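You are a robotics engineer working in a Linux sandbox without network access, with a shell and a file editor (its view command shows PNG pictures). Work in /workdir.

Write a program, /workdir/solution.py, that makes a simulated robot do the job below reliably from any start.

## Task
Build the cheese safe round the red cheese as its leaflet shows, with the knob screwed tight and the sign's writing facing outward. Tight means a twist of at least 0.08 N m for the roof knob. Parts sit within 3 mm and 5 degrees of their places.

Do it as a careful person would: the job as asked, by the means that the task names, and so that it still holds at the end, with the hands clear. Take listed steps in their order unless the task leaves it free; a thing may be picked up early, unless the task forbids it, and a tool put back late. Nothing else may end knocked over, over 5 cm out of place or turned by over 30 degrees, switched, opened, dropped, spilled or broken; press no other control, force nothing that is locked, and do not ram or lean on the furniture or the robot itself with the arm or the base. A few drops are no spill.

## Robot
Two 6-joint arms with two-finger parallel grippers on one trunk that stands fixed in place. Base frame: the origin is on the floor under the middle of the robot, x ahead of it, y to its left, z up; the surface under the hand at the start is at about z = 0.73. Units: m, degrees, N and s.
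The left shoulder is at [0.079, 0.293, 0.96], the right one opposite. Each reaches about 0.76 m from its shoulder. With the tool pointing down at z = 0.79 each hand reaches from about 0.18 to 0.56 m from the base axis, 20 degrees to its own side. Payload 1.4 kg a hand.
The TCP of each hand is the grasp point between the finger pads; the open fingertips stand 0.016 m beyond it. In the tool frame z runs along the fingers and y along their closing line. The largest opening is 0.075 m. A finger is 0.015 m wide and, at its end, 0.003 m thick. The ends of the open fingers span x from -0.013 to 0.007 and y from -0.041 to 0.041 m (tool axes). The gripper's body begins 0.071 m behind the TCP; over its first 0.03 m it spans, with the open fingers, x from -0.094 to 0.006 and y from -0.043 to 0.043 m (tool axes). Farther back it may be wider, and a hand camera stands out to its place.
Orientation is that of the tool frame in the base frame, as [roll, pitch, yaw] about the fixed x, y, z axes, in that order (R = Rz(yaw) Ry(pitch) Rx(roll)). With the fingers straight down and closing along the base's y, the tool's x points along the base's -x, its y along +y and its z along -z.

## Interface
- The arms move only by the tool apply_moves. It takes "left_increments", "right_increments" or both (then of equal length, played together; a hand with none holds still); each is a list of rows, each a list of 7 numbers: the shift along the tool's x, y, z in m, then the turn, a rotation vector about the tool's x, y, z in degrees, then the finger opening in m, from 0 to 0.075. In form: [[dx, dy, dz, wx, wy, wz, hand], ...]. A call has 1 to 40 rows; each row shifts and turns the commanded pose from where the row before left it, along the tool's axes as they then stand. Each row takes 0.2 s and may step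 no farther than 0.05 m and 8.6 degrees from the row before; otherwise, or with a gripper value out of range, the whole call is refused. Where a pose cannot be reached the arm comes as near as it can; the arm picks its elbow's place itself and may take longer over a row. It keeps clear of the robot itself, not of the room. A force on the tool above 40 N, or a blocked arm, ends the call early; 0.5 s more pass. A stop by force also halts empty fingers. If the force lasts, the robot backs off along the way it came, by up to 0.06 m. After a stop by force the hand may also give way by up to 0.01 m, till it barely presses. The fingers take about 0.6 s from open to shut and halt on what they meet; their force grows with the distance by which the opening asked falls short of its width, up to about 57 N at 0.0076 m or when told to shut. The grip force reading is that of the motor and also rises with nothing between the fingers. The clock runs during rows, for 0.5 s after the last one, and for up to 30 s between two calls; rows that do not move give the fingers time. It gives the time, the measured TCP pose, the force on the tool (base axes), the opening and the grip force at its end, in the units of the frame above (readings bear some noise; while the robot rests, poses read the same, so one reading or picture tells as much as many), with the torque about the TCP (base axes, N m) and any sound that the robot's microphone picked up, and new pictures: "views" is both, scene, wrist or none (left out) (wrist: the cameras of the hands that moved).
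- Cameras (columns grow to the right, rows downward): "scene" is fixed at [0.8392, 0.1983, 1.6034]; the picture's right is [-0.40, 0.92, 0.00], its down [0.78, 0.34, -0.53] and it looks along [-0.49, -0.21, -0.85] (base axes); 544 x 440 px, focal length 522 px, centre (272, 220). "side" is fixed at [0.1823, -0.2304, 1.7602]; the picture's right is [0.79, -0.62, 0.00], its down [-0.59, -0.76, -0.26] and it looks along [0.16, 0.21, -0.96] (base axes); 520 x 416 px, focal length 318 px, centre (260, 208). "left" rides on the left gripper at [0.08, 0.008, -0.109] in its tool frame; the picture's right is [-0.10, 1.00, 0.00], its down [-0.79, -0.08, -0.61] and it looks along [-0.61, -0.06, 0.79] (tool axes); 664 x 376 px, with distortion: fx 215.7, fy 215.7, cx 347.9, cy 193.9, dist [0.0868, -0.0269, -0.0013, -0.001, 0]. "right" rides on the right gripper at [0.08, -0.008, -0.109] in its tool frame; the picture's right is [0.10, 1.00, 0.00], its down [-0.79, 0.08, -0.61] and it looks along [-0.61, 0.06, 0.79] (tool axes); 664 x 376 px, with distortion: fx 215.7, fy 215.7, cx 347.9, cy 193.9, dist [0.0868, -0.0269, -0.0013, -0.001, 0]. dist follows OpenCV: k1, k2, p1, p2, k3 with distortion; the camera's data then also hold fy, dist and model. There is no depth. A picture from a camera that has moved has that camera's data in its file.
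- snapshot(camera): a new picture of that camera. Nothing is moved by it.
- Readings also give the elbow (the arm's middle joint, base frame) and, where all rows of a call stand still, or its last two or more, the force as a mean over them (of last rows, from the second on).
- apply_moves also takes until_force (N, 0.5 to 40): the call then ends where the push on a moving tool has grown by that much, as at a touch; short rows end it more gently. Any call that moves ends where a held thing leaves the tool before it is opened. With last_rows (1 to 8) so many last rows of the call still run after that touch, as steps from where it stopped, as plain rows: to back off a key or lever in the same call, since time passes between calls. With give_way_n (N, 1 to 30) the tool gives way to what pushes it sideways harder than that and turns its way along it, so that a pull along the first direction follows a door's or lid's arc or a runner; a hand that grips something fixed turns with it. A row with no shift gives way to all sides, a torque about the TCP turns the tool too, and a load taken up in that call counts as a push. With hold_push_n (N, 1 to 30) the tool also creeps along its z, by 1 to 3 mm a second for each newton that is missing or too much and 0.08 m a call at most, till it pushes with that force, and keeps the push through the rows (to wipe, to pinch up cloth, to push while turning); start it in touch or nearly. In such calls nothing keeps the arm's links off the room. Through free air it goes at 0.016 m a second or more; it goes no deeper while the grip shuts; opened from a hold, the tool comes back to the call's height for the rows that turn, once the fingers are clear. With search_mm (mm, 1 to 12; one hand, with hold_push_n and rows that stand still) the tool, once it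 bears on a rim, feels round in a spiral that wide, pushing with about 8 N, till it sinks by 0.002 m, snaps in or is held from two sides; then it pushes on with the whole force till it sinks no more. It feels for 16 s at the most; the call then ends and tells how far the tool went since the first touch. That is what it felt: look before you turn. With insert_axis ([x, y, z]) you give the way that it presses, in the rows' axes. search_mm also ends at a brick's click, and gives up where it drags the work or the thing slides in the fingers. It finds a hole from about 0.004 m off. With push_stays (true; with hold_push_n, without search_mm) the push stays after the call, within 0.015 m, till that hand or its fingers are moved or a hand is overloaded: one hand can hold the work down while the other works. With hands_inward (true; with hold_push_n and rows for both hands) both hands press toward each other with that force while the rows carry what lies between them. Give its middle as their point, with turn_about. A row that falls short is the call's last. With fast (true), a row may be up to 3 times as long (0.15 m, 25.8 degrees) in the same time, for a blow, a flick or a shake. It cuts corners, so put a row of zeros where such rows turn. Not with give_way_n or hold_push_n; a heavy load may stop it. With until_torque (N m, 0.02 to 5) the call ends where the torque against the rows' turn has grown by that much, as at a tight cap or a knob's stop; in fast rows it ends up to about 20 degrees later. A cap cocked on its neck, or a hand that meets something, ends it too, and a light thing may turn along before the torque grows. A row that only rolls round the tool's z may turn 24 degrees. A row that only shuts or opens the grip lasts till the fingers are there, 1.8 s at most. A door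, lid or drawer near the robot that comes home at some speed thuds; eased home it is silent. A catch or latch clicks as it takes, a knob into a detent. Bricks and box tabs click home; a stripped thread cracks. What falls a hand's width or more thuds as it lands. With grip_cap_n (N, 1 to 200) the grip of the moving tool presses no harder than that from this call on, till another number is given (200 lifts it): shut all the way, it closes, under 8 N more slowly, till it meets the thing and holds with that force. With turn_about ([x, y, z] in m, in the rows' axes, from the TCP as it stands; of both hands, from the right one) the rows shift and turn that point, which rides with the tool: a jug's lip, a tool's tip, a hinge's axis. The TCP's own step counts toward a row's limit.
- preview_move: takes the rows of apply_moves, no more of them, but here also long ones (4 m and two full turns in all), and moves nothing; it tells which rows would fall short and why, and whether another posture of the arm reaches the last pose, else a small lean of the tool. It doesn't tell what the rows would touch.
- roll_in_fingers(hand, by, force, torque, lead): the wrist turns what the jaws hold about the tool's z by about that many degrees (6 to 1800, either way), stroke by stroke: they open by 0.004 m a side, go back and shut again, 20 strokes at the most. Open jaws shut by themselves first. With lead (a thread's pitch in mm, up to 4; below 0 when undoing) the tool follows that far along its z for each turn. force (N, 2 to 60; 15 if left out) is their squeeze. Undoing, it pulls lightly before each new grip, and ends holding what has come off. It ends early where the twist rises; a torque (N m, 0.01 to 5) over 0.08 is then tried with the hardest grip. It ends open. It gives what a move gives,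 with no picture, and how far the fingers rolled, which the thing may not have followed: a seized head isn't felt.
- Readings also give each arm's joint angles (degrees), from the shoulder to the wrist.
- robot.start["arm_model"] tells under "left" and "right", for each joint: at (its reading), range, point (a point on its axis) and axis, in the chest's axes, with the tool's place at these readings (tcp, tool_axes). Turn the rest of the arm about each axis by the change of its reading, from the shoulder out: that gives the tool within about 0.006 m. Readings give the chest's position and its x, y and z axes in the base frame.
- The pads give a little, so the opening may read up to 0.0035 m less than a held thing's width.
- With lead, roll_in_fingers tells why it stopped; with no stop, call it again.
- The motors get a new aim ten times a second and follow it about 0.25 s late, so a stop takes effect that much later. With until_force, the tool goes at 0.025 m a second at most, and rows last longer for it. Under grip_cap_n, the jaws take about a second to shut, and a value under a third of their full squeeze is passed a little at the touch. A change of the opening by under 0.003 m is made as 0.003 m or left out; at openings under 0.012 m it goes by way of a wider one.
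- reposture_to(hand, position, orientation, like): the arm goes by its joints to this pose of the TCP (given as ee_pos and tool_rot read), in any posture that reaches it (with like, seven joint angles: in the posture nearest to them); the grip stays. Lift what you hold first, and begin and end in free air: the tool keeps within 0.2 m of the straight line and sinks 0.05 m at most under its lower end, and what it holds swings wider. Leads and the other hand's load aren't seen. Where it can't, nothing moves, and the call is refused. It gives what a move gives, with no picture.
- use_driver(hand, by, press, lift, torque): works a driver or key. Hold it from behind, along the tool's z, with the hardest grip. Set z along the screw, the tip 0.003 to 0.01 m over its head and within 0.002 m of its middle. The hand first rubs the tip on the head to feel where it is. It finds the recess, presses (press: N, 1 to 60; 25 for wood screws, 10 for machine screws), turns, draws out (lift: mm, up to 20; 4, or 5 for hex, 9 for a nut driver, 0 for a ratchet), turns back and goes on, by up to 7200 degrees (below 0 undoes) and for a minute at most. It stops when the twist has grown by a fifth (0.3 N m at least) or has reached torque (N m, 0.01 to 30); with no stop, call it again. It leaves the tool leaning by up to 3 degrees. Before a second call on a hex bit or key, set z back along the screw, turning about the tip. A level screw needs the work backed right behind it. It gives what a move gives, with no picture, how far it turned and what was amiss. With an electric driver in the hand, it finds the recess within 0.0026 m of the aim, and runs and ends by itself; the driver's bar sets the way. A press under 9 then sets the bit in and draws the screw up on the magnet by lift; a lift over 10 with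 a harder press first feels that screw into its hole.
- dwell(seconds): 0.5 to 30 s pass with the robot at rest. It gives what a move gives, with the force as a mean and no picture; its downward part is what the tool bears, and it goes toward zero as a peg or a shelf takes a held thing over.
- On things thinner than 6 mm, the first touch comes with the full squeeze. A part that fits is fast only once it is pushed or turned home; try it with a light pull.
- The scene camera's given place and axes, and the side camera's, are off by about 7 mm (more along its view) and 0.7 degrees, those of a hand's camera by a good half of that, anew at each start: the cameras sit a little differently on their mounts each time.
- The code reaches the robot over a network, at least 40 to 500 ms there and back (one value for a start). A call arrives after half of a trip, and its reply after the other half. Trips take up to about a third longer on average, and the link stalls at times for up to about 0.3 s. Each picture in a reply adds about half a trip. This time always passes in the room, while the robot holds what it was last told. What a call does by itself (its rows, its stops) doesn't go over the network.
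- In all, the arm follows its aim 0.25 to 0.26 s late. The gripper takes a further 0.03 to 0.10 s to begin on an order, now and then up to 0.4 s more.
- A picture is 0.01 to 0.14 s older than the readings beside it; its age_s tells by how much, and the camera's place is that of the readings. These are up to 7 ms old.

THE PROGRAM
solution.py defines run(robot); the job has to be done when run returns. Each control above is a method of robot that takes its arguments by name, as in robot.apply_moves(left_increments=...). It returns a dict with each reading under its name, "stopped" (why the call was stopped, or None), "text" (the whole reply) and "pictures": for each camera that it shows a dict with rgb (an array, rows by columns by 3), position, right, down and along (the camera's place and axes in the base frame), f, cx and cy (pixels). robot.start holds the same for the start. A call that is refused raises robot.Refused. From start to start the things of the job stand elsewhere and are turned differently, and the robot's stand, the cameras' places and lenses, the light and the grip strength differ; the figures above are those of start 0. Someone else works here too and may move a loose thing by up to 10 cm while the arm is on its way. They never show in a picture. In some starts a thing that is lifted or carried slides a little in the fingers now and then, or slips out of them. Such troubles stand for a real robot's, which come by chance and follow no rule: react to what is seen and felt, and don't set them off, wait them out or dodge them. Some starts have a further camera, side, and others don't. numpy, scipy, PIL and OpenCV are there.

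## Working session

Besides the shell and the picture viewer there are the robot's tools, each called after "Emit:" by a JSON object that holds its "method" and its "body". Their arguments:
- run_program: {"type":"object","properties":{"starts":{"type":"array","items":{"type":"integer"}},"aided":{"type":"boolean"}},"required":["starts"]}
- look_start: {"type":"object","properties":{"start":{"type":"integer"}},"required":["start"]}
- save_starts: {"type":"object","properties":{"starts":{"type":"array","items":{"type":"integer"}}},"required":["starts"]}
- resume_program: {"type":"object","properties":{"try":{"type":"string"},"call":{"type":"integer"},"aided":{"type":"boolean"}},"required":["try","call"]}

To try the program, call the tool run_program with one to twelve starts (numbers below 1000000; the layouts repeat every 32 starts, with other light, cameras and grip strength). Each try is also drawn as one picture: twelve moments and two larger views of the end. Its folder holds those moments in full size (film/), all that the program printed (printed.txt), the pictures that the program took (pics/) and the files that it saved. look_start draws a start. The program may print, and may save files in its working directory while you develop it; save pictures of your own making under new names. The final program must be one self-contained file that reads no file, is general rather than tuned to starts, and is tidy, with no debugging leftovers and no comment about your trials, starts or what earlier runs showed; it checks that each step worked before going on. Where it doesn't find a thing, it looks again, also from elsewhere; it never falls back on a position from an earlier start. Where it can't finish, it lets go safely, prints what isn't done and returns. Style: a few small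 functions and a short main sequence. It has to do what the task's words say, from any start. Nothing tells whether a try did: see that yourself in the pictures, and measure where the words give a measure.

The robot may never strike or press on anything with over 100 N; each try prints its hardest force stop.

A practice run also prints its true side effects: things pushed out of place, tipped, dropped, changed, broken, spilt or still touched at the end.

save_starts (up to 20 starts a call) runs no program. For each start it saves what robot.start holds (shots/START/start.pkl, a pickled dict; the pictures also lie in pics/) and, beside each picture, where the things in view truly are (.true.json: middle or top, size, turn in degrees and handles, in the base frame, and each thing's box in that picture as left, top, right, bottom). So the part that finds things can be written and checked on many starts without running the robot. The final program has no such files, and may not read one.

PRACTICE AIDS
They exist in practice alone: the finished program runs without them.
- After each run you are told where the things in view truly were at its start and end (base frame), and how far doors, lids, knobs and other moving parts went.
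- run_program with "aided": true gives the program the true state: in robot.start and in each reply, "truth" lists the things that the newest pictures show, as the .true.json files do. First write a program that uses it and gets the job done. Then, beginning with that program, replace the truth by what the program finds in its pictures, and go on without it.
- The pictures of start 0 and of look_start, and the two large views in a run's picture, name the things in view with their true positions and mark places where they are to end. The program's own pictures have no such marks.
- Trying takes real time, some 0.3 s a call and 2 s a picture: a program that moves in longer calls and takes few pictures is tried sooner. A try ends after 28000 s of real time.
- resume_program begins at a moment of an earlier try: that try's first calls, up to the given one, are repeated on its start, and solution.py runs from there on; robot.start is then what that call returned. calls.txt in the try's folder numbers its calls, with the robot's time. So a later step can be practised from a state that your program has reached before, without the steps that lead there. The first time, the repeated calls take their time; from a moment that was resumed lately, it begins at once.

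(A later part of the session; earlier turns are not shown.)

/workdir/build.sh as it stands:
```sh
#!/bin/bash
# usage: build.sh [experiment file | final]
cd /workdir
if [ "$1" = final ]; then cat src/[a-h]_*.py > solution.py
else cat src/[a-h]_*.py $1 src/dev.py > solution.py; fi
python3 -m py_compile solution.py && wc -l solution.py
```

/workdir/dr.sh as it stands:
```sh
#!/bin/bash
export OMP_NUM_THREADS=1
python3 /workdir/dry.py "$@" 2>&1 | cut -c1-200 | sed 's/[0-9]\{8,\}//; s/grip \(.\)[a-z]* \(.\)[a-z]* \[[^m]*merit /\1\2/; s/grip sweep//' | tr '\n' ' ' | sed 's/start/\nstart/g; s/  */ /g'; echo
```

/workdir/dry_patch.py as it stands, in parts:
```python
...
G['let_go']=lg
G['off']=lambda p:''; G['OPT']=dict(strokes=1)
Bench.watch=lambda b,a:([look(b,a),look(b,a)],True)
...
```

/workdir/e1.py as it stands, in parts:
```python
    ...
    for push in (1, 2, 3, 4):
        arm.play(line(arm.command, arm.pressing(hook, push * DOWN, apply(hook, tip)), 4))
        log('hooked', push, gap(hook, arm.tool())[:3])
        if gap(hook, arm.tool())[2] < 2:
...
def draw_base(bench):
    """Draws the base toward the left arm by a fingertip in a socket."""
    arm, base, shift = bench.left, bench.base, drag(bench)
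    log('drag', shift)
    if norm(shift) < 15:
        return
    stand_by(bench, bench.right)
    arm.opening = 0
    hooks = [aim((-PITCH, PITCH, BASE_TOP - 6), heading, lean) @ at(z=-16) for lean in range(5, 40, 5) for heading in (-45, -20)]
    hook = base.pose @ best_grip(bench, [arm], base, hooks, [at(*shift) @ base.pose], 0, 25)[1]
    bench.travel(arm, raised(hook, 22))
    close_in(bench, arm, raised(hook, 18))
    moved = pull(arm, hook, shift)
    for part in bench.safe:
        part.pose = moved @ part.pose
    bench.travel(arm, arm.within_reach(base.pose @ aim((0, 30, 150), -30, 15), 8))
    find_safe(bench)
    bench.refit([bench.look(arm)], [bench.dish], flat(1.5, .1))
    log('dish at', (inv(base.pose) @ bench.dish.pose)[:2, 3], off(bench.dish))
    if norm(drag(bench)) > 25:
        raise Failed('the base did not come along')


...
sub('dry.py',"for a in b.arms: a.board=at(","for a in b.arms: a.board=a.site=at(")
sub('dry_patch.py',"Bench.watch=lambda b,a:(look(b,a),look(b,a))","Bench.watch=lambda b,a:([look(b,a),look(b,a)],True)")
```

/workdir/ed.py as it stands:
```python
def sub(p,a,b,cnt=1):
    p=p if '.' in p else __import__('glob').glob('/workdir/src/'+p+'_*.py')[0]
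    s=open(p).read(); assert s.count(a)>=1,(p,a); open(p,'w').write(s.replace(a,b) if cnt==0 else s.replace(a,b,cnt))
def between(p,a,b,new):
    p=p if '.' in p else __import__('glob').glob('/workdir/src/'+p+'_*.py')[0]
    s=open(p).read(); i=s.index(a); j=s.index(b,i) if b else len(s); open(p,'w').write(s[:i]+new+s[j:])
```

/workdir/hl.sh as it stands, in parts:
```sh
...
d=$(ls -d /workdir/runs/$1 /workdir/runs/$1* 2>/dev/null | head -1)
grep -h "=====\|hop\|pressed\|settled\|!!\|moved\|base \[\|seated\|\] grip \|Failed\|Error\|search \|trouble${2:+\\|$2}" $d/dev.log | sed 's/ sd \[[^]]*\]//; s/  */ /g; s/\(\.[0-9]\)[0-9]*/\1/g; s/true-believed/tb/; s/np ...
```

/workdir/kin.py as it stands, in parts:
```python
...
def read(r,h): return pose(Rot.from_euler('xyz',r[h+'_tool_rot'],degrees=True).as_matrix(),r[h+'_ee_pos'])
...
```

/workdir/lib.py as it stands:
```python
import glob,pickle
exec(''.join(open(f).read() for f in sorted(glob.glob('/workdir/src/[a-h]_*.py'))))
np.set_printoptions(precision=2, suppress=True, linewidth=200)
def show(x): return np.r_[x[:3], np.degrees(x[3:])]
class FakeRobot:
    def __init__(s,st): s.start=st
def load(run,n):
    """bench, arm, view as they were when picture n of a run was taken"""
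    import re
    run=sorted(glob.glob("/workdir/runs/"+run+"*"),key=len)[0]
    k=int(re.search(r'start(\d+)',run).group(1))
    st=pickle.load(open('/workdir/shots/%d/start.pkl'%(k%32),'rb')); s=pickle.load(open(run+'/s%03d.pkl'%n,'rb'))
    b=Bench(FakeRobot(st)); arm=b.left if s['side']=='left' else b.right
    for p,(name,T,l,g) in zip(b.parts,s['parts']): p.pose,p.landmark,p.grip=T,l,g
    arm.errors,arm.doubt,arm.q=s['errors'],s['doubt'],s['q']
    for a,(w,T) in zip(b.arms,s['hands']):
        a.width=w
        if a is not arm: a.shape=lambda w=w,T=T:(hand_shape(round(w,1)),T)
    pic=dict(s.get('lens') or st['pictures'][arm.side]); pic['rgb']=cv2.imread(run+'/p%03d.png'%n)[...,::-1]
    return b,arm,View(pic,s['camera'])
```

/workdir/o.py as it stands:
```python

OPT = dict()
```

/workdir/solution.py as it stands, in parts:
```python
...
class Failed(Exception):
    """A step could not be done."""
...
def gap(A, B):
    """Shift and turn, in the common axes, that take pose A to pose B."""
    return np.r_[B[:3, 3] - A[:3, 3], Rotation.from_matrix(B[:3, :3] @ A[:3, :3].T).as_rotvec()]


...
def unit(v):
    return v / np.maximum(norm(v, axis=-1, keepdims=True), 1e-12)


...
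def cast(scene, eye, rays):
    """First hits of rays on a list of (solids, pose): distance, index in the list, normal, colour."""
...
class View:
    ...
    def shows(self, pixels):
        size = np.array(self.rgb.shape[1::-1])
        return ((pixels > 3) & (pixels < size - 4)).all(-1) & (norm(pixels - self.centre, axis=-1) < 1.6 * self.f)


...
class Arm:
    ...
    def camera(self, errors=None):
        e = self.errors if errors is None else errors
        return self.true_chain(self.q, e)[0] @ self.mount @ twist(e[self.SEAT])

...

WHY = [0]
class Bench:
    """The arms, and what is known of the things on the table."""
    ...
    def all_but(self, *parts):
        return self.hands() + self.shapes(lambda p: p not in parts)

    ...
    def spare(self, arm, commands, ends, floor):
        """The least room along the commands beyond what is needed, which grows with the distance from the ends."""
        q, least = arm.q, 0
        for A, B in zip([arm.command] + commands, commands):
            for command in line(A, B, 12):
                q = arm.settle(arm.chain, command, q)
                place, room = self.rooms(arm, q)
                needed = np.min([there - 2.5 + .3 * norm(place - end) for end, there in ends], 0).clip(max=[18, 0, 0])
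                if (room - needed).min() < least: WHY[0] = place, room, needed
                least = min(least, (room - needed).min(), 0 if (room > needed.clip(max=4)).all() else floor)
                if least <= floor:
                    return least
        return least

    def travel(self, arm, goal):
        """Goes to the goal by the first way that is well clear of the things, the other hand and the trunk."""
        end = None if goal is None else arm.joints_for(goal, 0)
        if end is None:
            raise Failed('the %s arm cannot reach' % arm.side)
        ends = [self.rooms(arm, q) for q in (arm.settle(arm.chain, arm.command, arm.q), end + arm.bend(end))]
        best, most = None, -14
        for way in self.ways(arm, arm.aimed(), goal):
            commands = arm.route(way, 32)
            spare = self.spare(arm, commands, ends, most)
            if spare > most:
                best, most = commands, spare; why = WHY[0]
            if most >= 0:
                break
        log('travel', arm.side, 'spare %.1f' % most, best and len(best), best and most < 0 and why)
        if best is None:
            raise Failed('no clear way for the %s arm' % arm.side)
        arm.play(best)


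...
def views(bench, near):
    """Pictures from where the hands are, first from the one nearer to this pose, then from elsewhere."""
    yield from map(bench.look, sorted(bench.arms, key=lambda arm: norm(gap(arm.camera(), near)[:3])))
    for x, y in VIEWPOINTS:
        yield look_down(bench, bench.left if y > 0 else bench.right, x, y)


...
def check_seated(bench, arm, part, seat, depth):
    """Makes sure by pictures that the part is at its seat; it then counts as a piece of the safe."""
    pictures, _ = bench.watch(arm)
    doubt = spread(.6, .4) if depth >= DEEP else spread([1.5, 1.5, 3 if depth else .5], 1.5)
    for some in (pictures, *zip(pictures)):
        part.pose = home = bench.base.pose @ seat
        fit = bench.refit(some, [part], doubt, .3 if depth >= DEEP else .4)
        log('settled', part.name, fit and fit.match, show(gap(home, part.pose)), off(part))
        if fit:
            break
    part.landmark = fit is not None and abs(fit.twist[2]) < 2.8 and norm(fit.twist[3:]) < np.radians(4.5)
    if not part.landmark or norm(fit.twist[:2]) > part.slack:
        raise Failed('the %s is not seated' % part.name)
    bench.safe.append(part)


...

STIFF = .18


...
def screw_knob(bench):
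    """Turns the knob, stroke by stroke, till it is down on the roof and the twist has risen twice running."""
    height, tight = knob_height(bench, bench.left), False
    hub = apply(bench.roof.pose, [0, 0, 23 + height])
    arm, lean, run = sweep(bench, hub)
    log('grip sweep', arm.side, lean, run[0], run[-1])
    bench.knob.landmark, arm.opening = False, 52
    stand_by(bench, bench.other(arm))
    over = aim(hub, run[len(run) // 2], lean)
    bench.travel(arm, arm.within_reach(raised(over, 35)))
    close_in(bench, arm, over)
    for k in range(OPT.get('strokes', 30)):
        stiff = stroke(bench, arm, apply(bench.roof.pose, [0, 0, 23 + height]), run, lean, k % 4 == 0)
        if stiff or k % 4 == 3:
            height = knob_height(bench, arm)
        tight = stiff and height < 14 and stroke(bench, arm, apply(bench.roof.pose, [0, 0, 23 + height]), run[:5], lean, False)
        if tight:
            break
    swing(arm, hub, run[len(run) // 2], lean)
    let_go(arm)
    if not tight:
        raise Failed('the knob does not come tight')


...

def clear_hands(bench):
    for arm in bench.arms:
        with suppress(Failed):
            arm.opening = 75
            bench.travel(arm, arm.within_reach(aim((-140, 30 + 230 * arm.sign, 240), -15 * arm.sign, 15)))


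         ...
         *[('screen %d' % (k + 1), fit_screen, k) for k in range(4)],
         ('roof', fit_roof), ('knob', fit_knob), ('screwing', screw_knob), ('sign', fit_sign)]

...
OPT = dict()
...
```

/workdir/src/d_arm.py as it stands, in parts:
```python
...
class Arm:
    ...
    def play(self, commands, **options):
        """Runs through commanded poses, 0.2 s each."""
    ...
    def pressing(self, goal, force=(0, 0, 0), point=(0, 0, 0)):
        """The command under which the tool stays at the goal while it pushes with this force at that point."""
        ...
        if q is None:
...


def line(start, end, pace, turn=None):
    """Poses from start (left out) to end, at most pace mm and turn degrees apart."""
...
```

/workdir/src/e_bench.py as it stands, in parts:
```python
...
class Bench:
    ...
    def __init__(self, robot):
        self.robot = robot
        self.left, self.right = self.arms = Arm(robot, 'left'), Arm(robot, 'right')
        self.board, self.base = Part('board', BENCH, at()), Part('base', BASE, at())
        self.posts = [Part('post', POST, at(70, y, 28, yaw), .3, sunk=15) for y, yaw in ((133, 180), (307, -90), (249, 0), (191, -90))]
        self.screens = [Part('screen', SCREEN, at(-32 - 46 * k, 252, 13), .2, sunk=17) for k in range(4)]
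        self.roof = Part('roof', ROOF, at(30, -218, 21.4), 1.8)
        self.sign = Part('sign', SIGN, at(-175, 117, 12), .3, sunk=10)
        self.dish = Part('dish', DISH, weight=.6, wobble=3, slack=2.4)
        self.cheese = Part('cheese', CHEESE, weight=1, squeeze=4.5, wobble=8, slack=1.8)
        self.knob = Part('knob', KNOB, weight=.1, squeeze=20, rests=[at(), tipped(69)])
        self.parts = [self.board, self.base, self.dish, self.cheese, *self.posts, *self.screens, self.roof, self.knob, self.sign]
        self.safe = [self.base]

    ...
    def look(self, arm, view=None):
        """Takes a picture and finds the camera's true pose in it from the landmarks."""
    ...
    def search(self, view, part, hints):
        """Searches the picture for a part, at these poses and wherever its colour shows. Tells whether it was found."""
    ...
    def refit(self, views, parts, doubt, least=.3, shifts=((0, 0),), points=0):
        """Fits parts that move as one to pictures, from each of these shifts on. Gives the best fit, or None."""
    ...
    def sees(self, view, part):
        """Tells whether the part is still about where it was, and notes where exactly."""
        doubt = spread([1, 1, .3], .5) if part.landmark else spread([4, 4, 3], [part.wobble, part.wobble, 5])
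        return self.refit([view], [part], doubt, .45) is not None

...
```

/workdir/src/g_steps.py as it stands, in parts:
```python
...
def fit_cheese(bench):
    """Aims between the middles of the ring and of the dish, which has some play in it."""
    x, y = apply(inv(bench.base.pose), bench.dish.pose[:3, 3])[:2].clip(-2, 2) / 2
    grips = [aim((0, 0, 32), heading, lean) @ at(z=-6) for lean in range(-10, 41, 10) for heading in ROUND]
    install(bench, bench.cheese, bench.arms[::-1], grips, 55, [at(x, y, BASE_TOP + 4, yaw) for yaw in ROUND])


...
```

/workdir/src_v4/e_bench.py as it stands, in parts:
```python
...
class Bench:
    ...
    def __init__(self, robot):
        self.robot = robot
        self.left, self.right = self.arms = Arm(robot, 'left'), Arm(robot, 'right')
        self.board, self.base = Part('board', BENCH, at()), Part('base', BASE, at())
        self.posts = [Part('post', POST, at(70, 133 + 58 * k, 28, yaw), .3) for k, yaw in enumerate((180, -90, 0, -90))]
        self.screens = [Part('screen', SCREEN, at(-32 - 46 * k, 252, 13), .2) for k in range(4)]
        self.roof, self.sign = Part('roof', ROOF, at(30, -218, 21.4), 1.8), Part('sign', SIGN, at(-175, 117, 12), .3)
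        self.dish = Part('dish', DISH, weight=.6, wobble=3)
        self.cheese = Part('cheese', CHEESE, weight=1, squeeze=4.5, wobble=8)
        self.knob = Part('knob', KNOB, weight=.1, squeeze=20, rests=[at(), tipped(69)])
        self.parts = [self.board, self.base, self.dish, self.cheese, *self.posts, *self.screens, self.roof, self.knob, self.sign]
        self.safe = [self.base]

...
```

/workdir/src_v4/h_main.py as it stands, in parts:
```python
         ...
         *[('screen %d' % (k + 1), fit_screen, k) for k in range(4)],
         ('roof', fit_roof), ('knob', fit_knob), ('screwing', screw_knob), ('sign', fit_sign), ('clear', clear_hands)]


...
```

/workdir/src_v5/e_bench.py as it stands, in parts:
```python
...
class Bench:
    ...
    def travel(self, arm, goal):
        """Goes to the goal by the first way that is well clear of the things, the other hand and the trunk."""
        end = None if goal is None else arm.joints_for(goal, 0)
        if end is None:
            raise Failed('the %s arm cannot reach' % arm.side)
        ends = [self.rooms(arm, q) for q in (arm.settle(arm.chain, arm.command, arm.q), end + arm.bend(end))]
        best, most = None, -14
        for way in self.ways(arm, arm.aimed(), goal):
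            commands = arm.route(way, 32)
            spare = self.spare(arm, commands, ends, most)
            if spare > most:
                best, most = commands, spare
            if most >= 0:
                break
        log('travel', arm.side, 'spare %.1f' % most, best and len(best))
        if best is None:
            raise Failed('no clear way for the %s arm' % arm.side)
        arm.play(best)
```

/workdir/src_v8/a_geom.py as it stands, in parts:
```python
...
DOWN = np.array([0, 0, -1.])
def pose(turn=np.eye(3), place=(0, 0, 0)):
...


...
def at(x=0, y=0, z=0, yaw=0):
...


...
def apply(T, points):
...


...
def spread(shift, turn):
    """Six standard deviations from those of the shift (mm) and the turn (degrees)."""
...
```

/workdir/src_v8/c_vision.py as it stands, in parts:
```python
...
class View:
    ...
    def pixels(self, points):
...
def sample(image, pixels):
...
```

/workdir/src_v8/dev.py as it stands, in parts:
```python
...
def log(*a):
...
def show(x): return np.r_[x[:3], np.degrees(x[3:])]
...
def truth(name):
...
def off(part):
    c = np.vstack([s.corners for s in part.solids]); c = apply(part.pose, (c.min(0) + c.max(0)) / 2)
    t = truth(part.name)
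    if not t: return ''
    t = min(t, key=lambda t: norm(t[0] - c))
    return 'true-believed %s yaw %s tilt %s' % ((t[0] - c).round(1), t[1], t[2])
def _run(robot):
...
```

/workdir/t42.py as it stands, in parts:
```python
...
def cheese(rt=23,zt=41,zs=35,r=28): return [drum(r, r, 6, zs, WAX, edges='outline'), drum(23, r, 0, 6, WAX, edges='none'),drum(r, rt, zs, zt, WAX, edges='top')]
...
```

View /workdir/runs/032_start53/film.png

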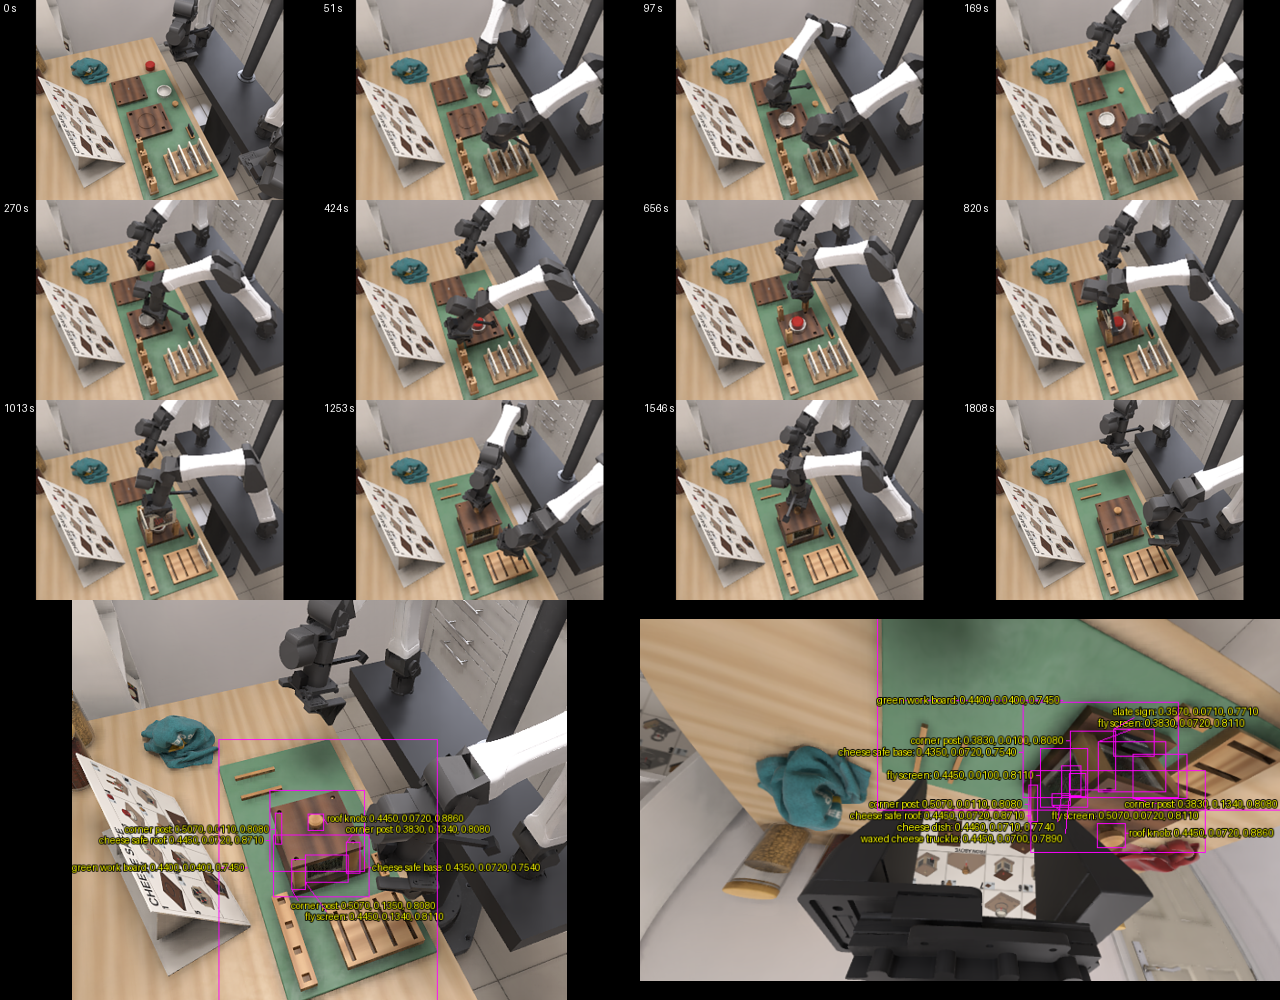

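```bash
cd /workdir; awk '/===== knob/,/===== screwing/' runs/032_start80/dev.log | grep -v "   step" | sed 's/  */ /g; s/\(\.[0-9]\)[0-9]*/\1/g; s/true-believed/tb/; s/lag \[[^]]*\]//; s/ t [0-9.]*$//; s/np.float64//; s/array//' | cut -c1-150 | head -62; grep "search knob" runs/032_start80/dev.log | head -3 | cut -c1-170
```

```text
[446] ===== knob call 446 real 845
[447] right 1 rows {'views': 'wrist'} tool [-65.3 74.5 212.6 ]  F [-2.7 -1.3 -0.6] w 25.7
[447] picture 108 right
[447] fit 108 look m 0.7 n 317 s 0.2 [ 0.1 0.1 -0.0 0.0 -0.0 -0.0]
[447] search knob merit 0.8 False
[448] left 1 rows {'views': 'wrist'} tool [-105.1 296.4 164.2]  F [-1.1 0.6 1. ] w 0.0
[448] picture 109 left
[448] fit 109 look m 0.7 n 779 s 0.5 [ 0.2 0.2 -0.2 0.0 -0.0 0. ]
[448] search knob merit 1.2 (([-221.6 , 83.2, -0.1]), (0.6), 'tb [0.4 0.8 0.1] yaw -130.0 tilt 0')
[448] grip knob right [-3. 0. 30.] lean 20 head 0 -1 merit 23
[448] travel right spare 0.0 17 False
[449] right 17 rows tool [-221.8 86.7 75.6]  F [ 0.3 -0.4 0.8] w 50.6
[450] right 1 rows {'views': 'wrist'} tool [-222. 86.8 75.7 ]  F [0.3 0.5 0.7] w 50.6
[450] picture 110 right
[450] fit 110 look m 0.7 n 450 s 0.5 [-0.0 0.5 0.1 -0.0 0.0 -0.0]
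[450] fit 110 refit:knob m 0.6 n 124 s 4.2 [-7.9 0.6 7.5 0.4 -5.4 -0.3]
[450] hover knob [-9.3 0.5 7.1 0.4 -5.4 -0.3] tb [ 8.4 0.1 -7.4] yaw -130.0 tilt 0
[450] travel right spare 0.0 1 False
[451] right 1 rows tool [-232.5 84.9 79.3]  F [3.6 2.4 0.2] w 50.6
[452] right 1 rows {'views': 'wrist'} tool [-232.6 84.8 79.1]  F [1.4 1.1 0.3] w 50.6
[452] picture 111 right
[452] fit 111 look m 0.7 n 446 s 0.9 [ 0.7 -0.1 -0.4 -0.1 0.0 0.1]
[452] fit 111 refit:knob m 0.7 n 118 s 2.5 [-2.6 -0.5 1.0 0.2 -4.8 0.2]
[452] hover knob [-3.8 -0.6 0.6 0.2 -4.8 0.2] tb [11. 0.6 -8.5] yaw -130.0 tilt 0
[452] trouble the right arm cannot reach
[453] left 3 rows tool [-105.1 296.2 163.9]  F [0.2 0.4 1.2] w 20.9
[454] left 8 rows tool [-106.8 295.7 206.8]  F [-4.5 1.3 -3.7] w 20.9
[455] left 9 rows tool [-105.9 296.8 210.3]  F [-2.4 0.6 0. ] w 20.9
[456] right 3 rows tool [-232.1 84.4 78.8]  F [ 1.6 1.8 -0.5] w 71.7
[457] right 8 rows tool [-231.7 84.8 123.4]  F [ 0.3 -1. -2.3] w 71.7
[458] right 9 rows tool [-231.2 85.8 126.7]  F [-2.1 -1.8 -0.3] w 71.7
[459] right 1 rows {'views': 'wrist'} tool [-231.1 85.9 126.8]  F [ 0.3 -2.1 -0.3] w 71.7
[459] picture 112 right
[459] fit 112 look m 0.8 n 338 s 0.6 [-0.2 0.3 0.5 -0.0 -0.1 0.0]
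[459] base [-63.9 73.4 0.0 -0. -0. -0.9] [([-75.0, 74.0, 24.0], -91.0, 0)]
[460] right 1 rows {'views': 'wrist'} tool [-231.6 86.4 126.9]  F [-0.1 -0.9 0.2] w 71.7
[460] picture 113 right
[460] fit 113 look m 0.7 n 571 s 0.1 [-0.0 -0.0 0.0 0. -0.0 -0.0]
[460] search knob merit 1.0 (([-226.1, 83.8, 8.2]), (9.6), 'tb [ 7.7 0.4 -8.1] yaw -130.0 tilt 0')
[460] grip knob right [ 2. -3. 30.] lean 20 head 120 59 merit 35
[460] travel left spare 0.0 2 False
[461] left 2 rows tool [-103.8 300.5 164.6]  F [-0.1 -0.8 1.9] w 20.9
[462] left 3 rows tool [-103.6 301.5 164.1]  F [-1.3 -0.5 -0.1] w 0.0
[462] travel right spare 0.0 21 False
[463] right 21 rows tool [-228.8 81.9 80.3]  F [-1.5 0. 1.6] w 50.6
[464] right 1 rows {'views': 'wrist'} tool [-228.7 81.9 80.3]  F [-1. 0.2 0.4] w 50.6
[464] picture 114 right
[464] fit 114 look m 0.7 n 501 s 1.4 [ 0.1 -0.6 0.5 -0.4 -0.1 0.0]
[464] fit 114 refit:knob m 0.3 n 98 s 1.8 [ 2.0 -6.7 -0.1 0.0 0.3 -0.1]
[464] trouble the knob is not where it was
[465] left 3 rows tool [-104.2 301.3 163.1]  F [ 0.7 -0.2 1. ] w 20.9
[466] left 8 rows tool [-105.9 302.0 206.1]  F [-0.3 0. -2.6] w 20.9
[467] left 9 rows tool [-104.5 302.1 210.1]  F [ 4.1 -0.8 1.5] w 20.9
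[468] right 3 rows tool [-229.5 80.6 79.0]  F [ 0.2 -0.1 1.9] w 71.7
[469] right 8 rows tool [-230. 80.7 120.7 ]  F [ 0. -0.4 -2.7] w 71.7
[470] right 9 rows tool [-229.1 80.9 124.1]  F [-0.3 -1.3 -0.4] w 71.7
[471] right 1 rows {'views': 'wrist'} tool [-229.1 80.9 124.2 ]  F [-0.1 -0.2 0.2] w 71.7
[471] picture 115 right
[471] fit 115 look m 0.8 n 162 s 0.7 [-0.3 0.5 0.1 -0.1 0.1 0.0]
[471] base [-64.0 72.9 0.0 -0. -0. -0.9] [([-75.0, 74.0, 24.0], -91.0, 0)]
[472] right 1 rows {'views': 'wrist'} tool [-228.7 80.5 124.1]  F [-0.5 -0.6 -0.8] w 71.7
[472] picture 116 right
[10] search knob merit 0.80 False
[11] search knob merit 1.29 (array([-221.23,   83.87,   -0.04]), np.float64(0.30899193106747797), 'true-believed [0.2 0.2 0. ] yaw -130.0 tilt 0')
[13] search knob merit 0.94 (array([-221.1 ,   83.98,   -0.05]), np.float64(0.24971352279073228), 'true-believed [0.1 0.1 0.1] yaw -130.0 tilt 0')
```

```bash
cd /workdir; for s in 34 37 55 86 71 56 53; do echo "--- $s"; ./sm.sh 032_start$s | sed 's/ tb\[[^]]*\]t[0-9]*//g; s/ s0\.[5-9]([^)]*)//g; s/@[0-9]*//; s/ R-\?[01]\.[0-9]//g' | grep -v "^looking\|^making room$\|^clear\|^end\|^drawing" | tr '\n' '|' | sed 's/screwing.* k\(1[0-9.]* [0-9]*\)|/screw ..\1|/'; echo; done
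```

```text
--- 34
dish -0|cheese 0|post 1 R-8.4 -7|post 2 -0|post 3 F52:-2.8 F53:3.5 -0|post 4 -0|screen 1 -1|screen 2 96 -1|screen 3 -1|screen 4 -1|roof 0|knob -1|screw ..12.4 29|sign -0 s0.4(0.0 -0.4 0.3)|
--- 37
dish -2|making room 1|cheese 0|post 1 -1|post 2 -0|post 3 F61:-2.8 F62:3.4 0|post 4 -0|screen 1 -1|screen 2 -2|screen 3 -2|screen 4 -1|roof -0|knob -1|screw ..12.1 45|sign -0|
--- 55
dish -1|cheese 3 2 2 1 1 0|post 1 -1|post 2 F51:-3.3 R4.1 -0|post 3 F59:-3.3 F60:3.5 R-8.4 5 F62:4.0 R4.8 14 15 -0|post 4 F69:-3.8 F70:3.8 -0|screen 1 95 96 -2|screen 2 -2|screen 3 F94:-5.7 -2|screen 4 -2|roof -0|knob -0|screw ..12.3 25|sign -0 -0|
--- 86
dish -2|cheese 0 !!@87 the cheese is not seated; 0|post 1 -0|post 2 -1|post 3 F62:-3.7 R4.5 15 -0|post 4 F70:-3.0 R4.0 -0|screen 1 -2|screen 2 -1|screen 3 -2|screen 4 -1|roof -1|knob -1|screw ..12.1 45|sign -0 -0|
--- 71
dish -1|cheese 2 1 1 1 !!@90 the cheese is not seated; 1|post 1 -0|post 2 15 -0|post 3 F57:-16.1 F58:3.8 -0|post 4 -0|screen 1 -1|screen 2 96 95 95 95 95 95 -1|screen 3 -1|screen 4 94 -1|roof -0|knob -0|screw ..11.9 48|sign -0|
--- 56
dish -2|cheese 1|post 1 14 13 14 14 -1|post 2 F40:2.6 16 15 16 15 0|post 3 14 14 14 14 -1|post 4 F55:-5.0 R6.1 0|screen 1 95 95 95 95 -2|screen 2 -1|screen 3 -1|screen 4 94 -1|roof -1|knob -0|screw ..12.5 28|sign -0 -0|
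--- 53
dish -1|making room 0|cheese 0|post 1 14 14 14 14 -0|post 2 -0|post 3 15 0|post 4 0|screen 1 95 95 -1|screen 2 -1|screen 3 94 95 -1|screen 4 -1|roof -0|knob -0|screw ..12.1 36|sign -0 -0|
```

```bash
cd /workdir; cat pv.py; python3 pv.py 032_start80 110 114
```

```text
# viewer: pv.py rundir n1 n2 ... [-c cols] [-s scale] [-r crop] [-n (no marks)]
import sys,pickle,argparse,os,glob,cv2,numpy as np
p=argparse.ArgumentParser();p.add_argument('run');p.add_argument('n',nargs='+');p.add_argument('-c',type=int,default=2);p.add_argument('-s',type=float,default=1);p.add_argument('-r');p.add_argument('-x',action='store_true');p.add_argument('-o',default='/workdir/v/a.png')
a=p.parse_args()
run=a.run if os.path.isdir(a.run) else sorted(glob.glob('/workdir/runs/'+a.run+'*'))[0]
ns=[]
for s in a.n:
    if '-' in s: x,y=map(int,s.split('-')); ns+=list(range(x,y+1))
    else: ns.append(int(s))
ims=[]
for n in ns:
    im=cv2.imread(f'{run}/p{n:03d}.png')
    if im is None: continue
    x0=y0=0
    if a.r: x0,y0,x1,y1=map(int,a.r.split(',')); im=im[y0:y1,x0:x1]
    im=cv2.resize(im,None,fx=a.s,fy=a.s,interpolation=cv2.INTER_CUBIC)
    f=f'{run}/m{n:03d}.pkl'
    if os.path.exists(f) and not a.x:
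        last={}
        for who,px,w in pickle.load(open(f,'rb')): last[who]=(px,w)
        for who,(px,w) in last.items():
            for (u,v),k in zip(px,w):
                c=((0,255,0) if who.startswith('look') else (255,255,0)) if k>.15 else (255,0,255)
                u=int(round((u-x0+.5)*a.s-.5)); v=int(round((v-y0+.5)*a.s-.5))
                if 0<=u<im.shape[1] and 0<=v<im.shape[0]:
                    if a.s>=2: cv2.rectangle(im,(u,v),(u+1,v+1),c,-1)
                    else: im[v,u]=c
    cv2.putText(im,str(n),(3,14),0,.5,(0,255,255),1)
    ims.append(im)
while len(ims)%a.c: ims.append(0*ims[0])
cv2.imwrite(a.o,np.vstack([np.hstack(ims[k:k+a.c]) for k in range(0,len(ims),a.c)]))
```

View /workdir/v/a.png

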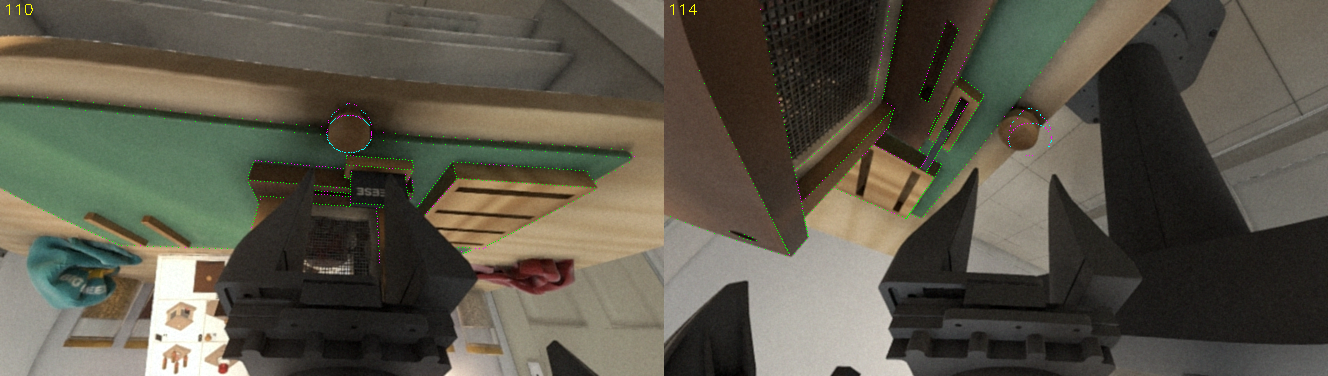

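```bash
cd /workdir; export OMP_NUM_THREADS=1; cat > t43.py <<'E'
from lib import *
import lib,re
lib.log=lambda *a:None
N={'knob':'roof knob','dish':'cheese dish','cheese':'waxed cheese truckle'}
R={k:[] for k in N}
for d in sorted(glob.glob('runs/02[6-9]*')+glob.glob('runs/032*')):
    L=open(d+'/dev.log').read().split('\n')
    try: TR=dict(pickle.load(open(d+'/truth.pkl','rb')))
    except Exception: continue
    for i,l in enumerate(L):
        m=re.search(r'\] hover (knob|dish|cheese)',l)
        if not m: continue
        n=int(L[i-1].split()[2]); t={x[0]:x for x in TR[n]}
        if N[m[1]] not in t: continue
        b,arm,view=load(d[5:],n); p=getattr(b,m[1])
        if p.landmark: continue
        b.look(arm,view); P=p.pose; tr=t[N[m[1]]][1]; out=[tr-apply(P,p.middle)]
        if norm(out[0])>12 or norm(out[0])>5 and m[1]=='knob': continue
        for doubt in (spread([4,4,3],[p.wobble,p.wobble,5]),spread([4,4,.5+.4*p.wobble],[p.wobble,p.wobble,5]),spread([4,4,.4*p.wobble],[p.wobble/2,p.wobble/2,5])):
            p.pose=P; f=b.refit([view],[p],doubt,0); out.append(tr-apply(p.pose,p.middle))
        R[m[1]].append(out)
        if norm(out[1:],axis=1).max()>3: print(d[-11:],n,m[1],*np.round(out,1))
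for k,v in R.items(): print(k,len(v),np.sqrt((np.array(v)**2).mean(0)).round(2).tolist())
E
python3 t43.py
```

```text
027_start33 7 dish [ 0.1 -0.3 -0.3] [ 1.9 -2.7 -1.3] [ 1.9 -2.6 -1.2] [ 1.9 -2.6 -1.2]
028_start41 40 cheese [-0.3  0.6  1.5] [-2.1 -0.3  1.5] [-2.2 -0.4  1.6] [-2.7 -0.4  2. ]
029_start95 24 knob [ 1.2  0.4 -0.4] [ 0.3 -0.7  3.7] [ 0.1 -0.8  0. ] [-0.3 -0.3  0.3]
032_start80 110 knob [0.4 0.8 0.1] [ 2.2 -0.3 -2.1] [5.3 0.1 0.7] [6.2 0.  0.4]
knob 43 [[0.5, 1.52, 0.43], [0.69, 0.6, 0.85], [1.01, 0.59, 0.43], [1.13, 0.56, 0.38]]
dish 37 [[0.5, 0.5, 0.64], [0.47, 0.61, 0.71], [0.46, 0.6, 0.65], [0.47, 0.6, 0.56]]
cheese 55 [[0.94, 2.75, 2.83], [0.73, 0.78, 0.6], [0.73, 0.8, 0.65], [0.75, 0.76, 0.64]]
```

```bash
cd /workdir; export OMP_NUM_THREADS=1; sed -i 's/spread(\[4,4,.5+.4\*p.wobble\],\[p.wobble,p.wobble,5\]),spread(\[4,4,.4\*p.wobble\],\[p.wobble\/2,p.wobble\/2,5\])/spread([1.5+.3*p.wobble,1.5+.3*p.wobble,.5+.35*p.wobble],[p.wobble,p.wobble,5]),spread([1+.35*p.wobble,1+.35*p.wobble,.5+.35*p.wobble],[p.wobble,p.wobble,5])/' t43.py; python3 t43.py
```

```text
027_start33 7 dish [ 0.1 -0.3 -0.3] [ 1.9 -2.7 -1.3] [ 1.9 -2.6 -1.2] [ 1.8 -2.6 -1.2]
029_start95 24 knob [ 1.2  0.4 -0.4] [ 0.3 -0.7  3.7] [ 0.1 -0.6 -0.1] [ 0.1 -0.7  0. ]
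032_start80 110 knob [0.4 0.8 0.1] [ 2.2 -0.3 -2.1] [ 0.2 -0.4 -0.4] [ 0.2 -0.4 -0.4]
knob 43 [[0.5, 1.52, 0.43], [0.69, 0.6, 0.85], [0.56, 0.55, 0.36], [0.55, 0.55, 0.35]]
dish 37 [[0.5, 0.5, 0.64], [0.47, 0.61, 0.71], [0.46, 0.6, 0.63], [0.45, 0.59, 0.64]]
cheese 55 [[0.94, 2.75, 2.83], [0.73, 0.78, 0.6], [0.71, 0.78, 0.61], [0.66, 0.72, 0.58]]
```

```bash
cd /workdir; cat > e3.py <<'E'
from ed import *
sub('e',"""        doubt = spread([1, 1, .3], .5) if part.landmark else spread([4, 4, 3], [part.wobble, part.wobble, 5])
""","""        loose = spread([1.5, 1.5, .5] + np.array([.3, .3, .35]) * part.wobble, [part.wobble, part.wobble, 5])
        doubt = spread([1, 1, .3], .5) if part.landmark else loose
""")
sub('g',"""        arm.play(line(arm.command, arm.pressing(hook, push * DOWN, apply(hook, tip)), 4))
""","""        arm.play(line(arm.command, arm.pressing(hook, push * DOWN + (push - 1) * way, apply(hook, tip)), 4))
""")
sub('g',"heading, lean) @ at(z=-16) for lean in range(5, 40, 5) for heading in (-45, -20)]","heading, lean) @ at(1, 0, -16) for lean in range(5, 40, 5) for heading in (-45, -20)]")
sub('g','''which has some play in it."""
''','''which has some play in it; the first tries must land closest."""
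    bench.cheese.slack = 1.5 + .12 * len(bench.cheese.tried)
''')
sub('e',"squeeze=4.5, wobble=8, slack=1.8)","squeeze=4.5, wobble=8)")
E
python3 e3.py; ./build.sh o.py; cat > mv.py <<'E'
# things that jumped between pictures without being held
import sys,pickle,glob,numpy as np,re
for d in sorted(sum([glob.glob('/workdir/runs/'+a+'*') for a in sys.argv[1:]],[])):
    tr=[l.split('trouble ')[1].strip()[:40] for l in open(d+'/dev.log') if '] trouble' in l]
    print(d[-11:],'; '.join(t for t in tr if 'cheese is not seated' not in t))
E
python3 mv.py 026 027 028 029 032
```

```text
1551 solution.py
026_start16 stopped in row 13 (left hand): the force
026_start21 
026_start24 
/026_start5 
027_start32 no clear way for the left arm; the sign is not seated
027_start33 the knob is not seated
027_start35 the cheese is not where it was; the cheese is not where it was; the cheese is not where it was; the cheese is not where it was; the cheese is not where it was
027_start36 the dish is not where it was
027_start42 the knob is not where it was; no way to hold the screen; no way to hold the screen; no way to hold the screen; no way to hold the screen; no way to hold the screen
027_start54 the dish is not where it was
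027_start58 
027_start60 
028_start35 the cheese is not where it was; the roof slipped from the fingers; stopped in row 7 (right hand): the held 
028_start39 the cheese is not where it was
028_start41 stopped in row 5 (left hand): the held t
028_start42 the cheese is not where it was
028_start44 
028_start48 the dish is not where it was; the post does not go in; stopped in row 5 (right hand): the held ; the sign is not where it was
028_start51 
028_start63 the cheese is not where it was; the left arm fell short; the left arm fell short; the left arm fell short; the left arm fell short; the left arm fell short
029_start34 the post is not where it was; the post is not where it was; the roof slipped from the fingers
029_start37 the post is not where it was; the post is not where it was
029_start45 
029_start48 the cheese is not where it was; stopped in row 17 (left hand): the force
029_start55 the right arm cannot reach; the fingers missed the cheese; no way to hold the cheese; no way to hold the cheese
029_start63 
029_start80 the dish is not where it was; the base is not found; the base is not found; the base is not found; the base is not found; the base is not found; the base is not found; the base is not found; the base is not found
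029_start95 the dish slipped from the fingers
032_start34 
032_start37 
032_start53 the fingertip does not go into the socke; the fingertip does not go into the socke; the fingertip does not go into the socke
032_start55 the fingertip does not go into the socke; the fingertip does not go into the socke; the fingertip does not go into the socke
032_start56 
032_start71 
032_start80 the right arm cannot reach; the knob is not where it was
032_start86 
```

```bash
cd /workdir; for r in 028_start41 028_start48 028_start35 029_start34 029_start95; do echo "-- $r"; grep -B2 -A1 "trouble.*\(held\|slipped\)" runs/$r/dev.log | sed 's/  */ /g; s/\(\.[0-9]\)[0-9]*/\1/g; s/lag \[[^]]*\]//' | cut -c1-260; done; cat > mv2.py <<'E'
import sys,pickle,glob,numpy as np,re
np.set_printoptions(precision=0,suppress=True)
for d in sorted(sum([glob.glob('/workdir/runs/'+a+'*') for a in sys.argv[1:]],[])):
    try: T=pickle.load(open(d+'/truth.pkl','rb'))
    except Exception: continue
    L=open(d+'/dev.log').read().split('\n'); grip={}; n=0; step={}
    for l in L:
        if '=====' in l: cur=l.split('===== ')[1].split(' call')[0]
        m=re.search(r'\] picture (\d+)',l)
        if m: n=int(m[1]); step[n]=cur
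        m=re.search(r'gripped (\w+)',l)
        if m: grip.setdefault(m[1],n)
    for name,key in (('cheese dish','dish'),('waxed cheese truckle','cheese'),('roof knob','knob'),('cheese safe roof','roof'),('slate sign','sign')):
        last=None
        for n,ts in T:
            if n>grip.get(key,1e9): break
            t=next((t for t in ts if t[0]==name),None)
            if t is None: continue
            if last is not None and np.linalg.norm(t[1]-last)>5: print(d[-11:],key,'pic',n,step[n],last,t[1],t[3])
            last=t[1]
E
python3 mv2.py 026 027 028 029 032
```

```text
-- 028_start41
[635] !! apply_moves stopped in row 5 (left hand): the held thing left the tool; the commanded pose is now the measured one []
[635] !! stopped at [-49.2 64.7 174.1] F [ 5.1 -3.8 0.6]
[635] trouble stopped in row 5 (left hand): the held thing left the tool; the commanded pose is now the measured one
[636] left 3 rows tool [-49.3 64.5 174.1]  F [ 0.9 -0.1 0. ] w 26.1 t 1323.3
-- 028_start48
[755] !! apply_moves stopped in row 5 (right hand): the held thing left the tool; the commanded pose is now the measured one ['stops so far: 4, the hardest at 40 N']
[755] !! stopped at [-43.6 59.7 161.1] F [-2.5 -3. 0.1]
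[755] trouble stopped in row 5 (right hand): the held thing left the tool; the commanded pose is now the measured one
[756] !! apply_moves None ['stops so far: 4, the hardest at 40 N']
-- 028_start35
[457] fit 94 look m 0.7 n 340 s 0.7 [-0.5 -0.0 0.2 -0.0 0.1 -0.0]
[458] !! apply_moves stopped in row 6 (right hand): the held thing left the tool; the commanded pose is now the measured one []
[458] trouble the roof slipped from the fingers
[459] left 3 rows tool [-99.2 291.7 161.5]  F [-0.7 0.2 -0.4] w 20.9 t 852.2
--
[682] !! apply_moves stopped in row 7 (right hand): the held thing left the tool; the commanded pose is now the measured one []
[682] !! stopped at [-42.3 78.7 165.7] F [-0.1 0.4 -0.2]
[682] trouble stopped in row 7 (right hand): the held thing left the tool; the commanded pose is now the measured one
[683] left 3 rows tool [-99.2 292.4 161.1]  F [ 0.2 0.3 -0.5] w 20.9 t 1323.9
-- 029_start34
[426] picture 106 right
[426] fit 106 look m 0.7 n 388 s 0.9 [-0.2 -0.0 0.3 -0.0 0.2 -0.0]
[427] trouble the roof slipped from the fingers
[428] !! apply_moves stopped in row 1 (right hand): the held thing left the tool; the commanded pose is now the measured one []
-- 029_start95
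[24] travel right spare 0.0 13 False
[25] !! apply_moves stopped in row 5 (right hand): the held thing left the tool; the commanded pose is now the measured one []
[25] trouble the dish slipped from the fingers
[26] left 3 rows tool [-40.7 224.3 160.2]  F [ 0.3 -0.3 -0.4] w 21.1 t 54.5
027_start36 dish pic 12 dish [-145. -153.   20.] [-112. -179.   20.] 0
027_start36 dish pic 13 dish [-112. -179.   20.] [ -97. -190.   20.] 0
027_start42 knob pic 25 making room [-170.   32.   25.] [-150.  -34.   24.] 68
027_start54 dish pic 7 dish [-159. -173.   20.] [-116. -232.   20.] 0
028_start48 dish pic 8 dish [-145. -153.   20.] [-142. -220.   20.] 0
028_start48 dish pic 9 dish [-142. -220.   20.] [-141. -242.   20.] 0
028_start63 cheese pic 20 cheese [-174. -274.   31.] [-149. -217.   31.] 0
029_start48 cheese pic 25 cheese [ -85. -348.   21.] [-134. -362.   21.] 0
029_start80 dish pic 12 dish [-145. -153.   20.] [-133. -199.   21.] 1
029_start80 dish pic 13 dish [-133. -199.   21.] [-125. -234.   20.] 0
```

```bash
cd /workdir; export OMP_NUM_THREADS=1; cat > sg.py <<'E'
from lib import *
import sys,re
T=[]
for d in sorted(glob.glob('runs/'+sys.argv[1]+'*')):
    L=open(d+'/dev.log').read().split('\n')
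    i=[i for i,l in enumerate(L) if 'settled sign' in l][-1]; n=int(L[i-1].split()[2])
    b,arm,view=load(d[5:],n); P=b.base.pose@at(-89,0,18)
    g=np.mgrid[56:6:-.4,34:-34:-.4]; pts=np.stack([0*g[0]-2.5,g[1],g[0]],-1)
    im=sample(view.rgb,view.pixels(apply(P,pts))).clip(0,255).astype(np.uint8)[...,::-1].copy(); cv2.putText(im,d[-2:],(3,14),0,.5,(0,255,255),1); T.append(im)
cv2.imwrite('v/a.png',np.hstack(T))
E
python3 sg.py 032; python3 - <<'E'
import glob,json,collections
c=collections.Counter()
for f in glob.glob('/workdir/shots/*/pics/*.true.json'):
    for t in json.load(open(f))['things']:
        if t['name'] in ('slate sign','green work board','cheese safe base','cheese safe roof'): c[t['name'],t['yaw']]+=1
print(c)
E
```

```text
Counter({('cheese safe roof', -90.0): 156, ('slate sign', -90.0): 156, ('green work board', -90.0): 156, ('cheese safe base', -90.0): 156})
```

View /workdir/v/a.png

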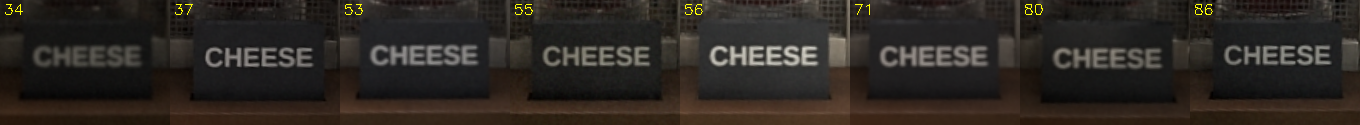

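```bash
cd /workdir; export OMP_NUM_THREADS=1; cat > e4.py <<'E'
from ed import *
sub('e',"WHY = [0]\n","")
sub('e',"                if (room - needed).min() < least: WHY[0] = place, room, needed\n","")
sub('e',"best, most = commands, spare; why = WHY[0]","best, most = commands, spare")
sub('e',", best and len(best), best and most < 0 and why)",", best and len(best))")
sub('g',"STIFF = .18\n","STIFF = .18  # N m; well over the thread's own drag and the twist that counts as tight\nSTROKES = 30\n")
sub('g',"range(OPT.get('strokes', 30))","range(STROKES)")
sub('dry_patch.py',"G['OPT']=dict(strokes=1)","G['STROKES']=1; G['STEPS']=[s for s in G['STEPS'] if 'writing' not in s[0]]")
sub('f',"part.pose = home = bench.base.pose @ seat","part.pose = bench.base.pose @ seat")
sub('f',"show(gap(home, part.pose)), off(part))","show(gap(bench.base.pose @ seat, part.pose)), off(part))")
sub('g',"def clear_hands(bench):",'''def read_sign(bench):
    """Makes sure that pale writing shows on the sign's outward face."""
    spots = apply(bench.sign.pose, np.mgrid[-3:-2, -20:21, 19:41].reshape(3, -1).T)
    for view in views(bench, bench.sign.pose):
        eye, pixels = view.camera[:3, 3], view.pixels(spots)
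        seen = view.shows(pixels) & (cast(bench.all_but(), eye, unit(spots - eye))[0] > norm(spots - eye, axis=1))
        light = sample(view.rgb, pixels[None])[0, seen].sum(1)
        log('read', seen.mean(), seen.any() and np.percentile(light, 92) / np.percentile(light, 30))
        if seen.mean() > .6 and np.percentile(light, 92) > 1.35 * np.percentile(light, 30):
            return
    raise Failed("the sign's writing is not seen")


def clear_hands(bench):''')
sub('h',"('sign', fit_sign)]","('sign', fit_sign),\n         ('writing outward', read_sign)]")
open('build.sh','w').write('''#!/bin/bash
# usage: build.sh [experiment file | final]
cd /workdir
if [ "$1" = final ]; then cat src/[a-h]_*.py | grep -v '^ *log(' > solution.py
else cat src/[a-h]_*.py $1 src/dev.py > solution.py; fi
python3 -m py_compile solution.py && wc -l solution.py
''')
E
python3 e4.py; ./build.sh final; grep -n "log(\|show(\|off(\|truth\|OPT\|WHY" solution.py; python3 -m pyflakes solution.py 2>&1 | head; awk 'length>130' solution.py | wc -l; cat > t44.py <<'E'
from lib import *
import lib
out=[]
lib.log=lambda *a:out.append('%.2f/%.2f'%a[1:]) if a[0]=='read' else None
for d in sorted(glob.glob('runs/02[7-9]*')+glob.glob('runs/032*')):
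    L=open(d+'/dev.log').read().split('\n')
    i=[i for i,l in enumerate(L) if 'settled sign' in l]
    if not i: continue
    n=int(L[i[-1]-1].split()[2]); b,arm,view=load(d[5:],n); b.sign.pose=b.base.pose@at(-89,0,18); b.look(arm,view)
    lib.views=lambda *a:[view]
    try: read_sign(b)
    except Failed: out.append('FAIL')
print(*out)
E
python3 t44.py
```

```text
1425 solution.py
260:    log = np.log(rgb + 12)
python3.13: No module named pyflakes
9
1.00/3.82 1.00/4.31 1.00/3.79 1.00/3.35 1.00/3.82 1.00/3.95 1.00/3.87 1.00/3.69 1.00/3.75 1.00/3.65 1.00/3.90 1.00/4.30 1.00/3.55 1.00/4.01 1.00/4.48 1.00/4.54 1.00/3.95 1.00/4.02 1.00/4.14 1.00/3.78 1.00/4.02 1.00/4.14 1.00/4.10 1.00/4.01 1.00/3.65 1.00/3.77 1.00/4.32 1.00/4.49
```

```bash
cd /workdir; python3 - <<'E'
from ed import *
sub('g',"> 1.35 * np.percentile","> 2 * np.percentile")
sub('c',"""    log = np.log(rgb + 12)
    return np.stack([log[..., 0] - log[..., 1], log[..., 1] - log[..., 2], log.mean(-1)], -1)""","""    red, green, blue = np.moveaxis(np.log(rgb + 12), -1, 0)
    return np.stack([red - green, green - blue, (red + green + blue) / 3], -1)""")
E
./build.sh o.py; export OMP_NUM_THREADS=1; ERR=3 ./dr.sh 22
```

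```text
1564 solution.py

start 22 [485. -72. 730.] dr27 drag [-28.76 34.61 0. ] bl36 cr29 pl31 pl33 pl34 pl35 sl31 sl32 sl34 sl34 rr35 kr35 right 15 119 -49 grip sign sl25 sl23 Traceback (most recent call last): File "/workdir/dry.py", line 57, in <module> try: step(b,*d) ~~~~^^^^^^ File "<string>", line 1402, in read_sign AttributeError: 'Vw' object has no attribute 'pixels' 
```

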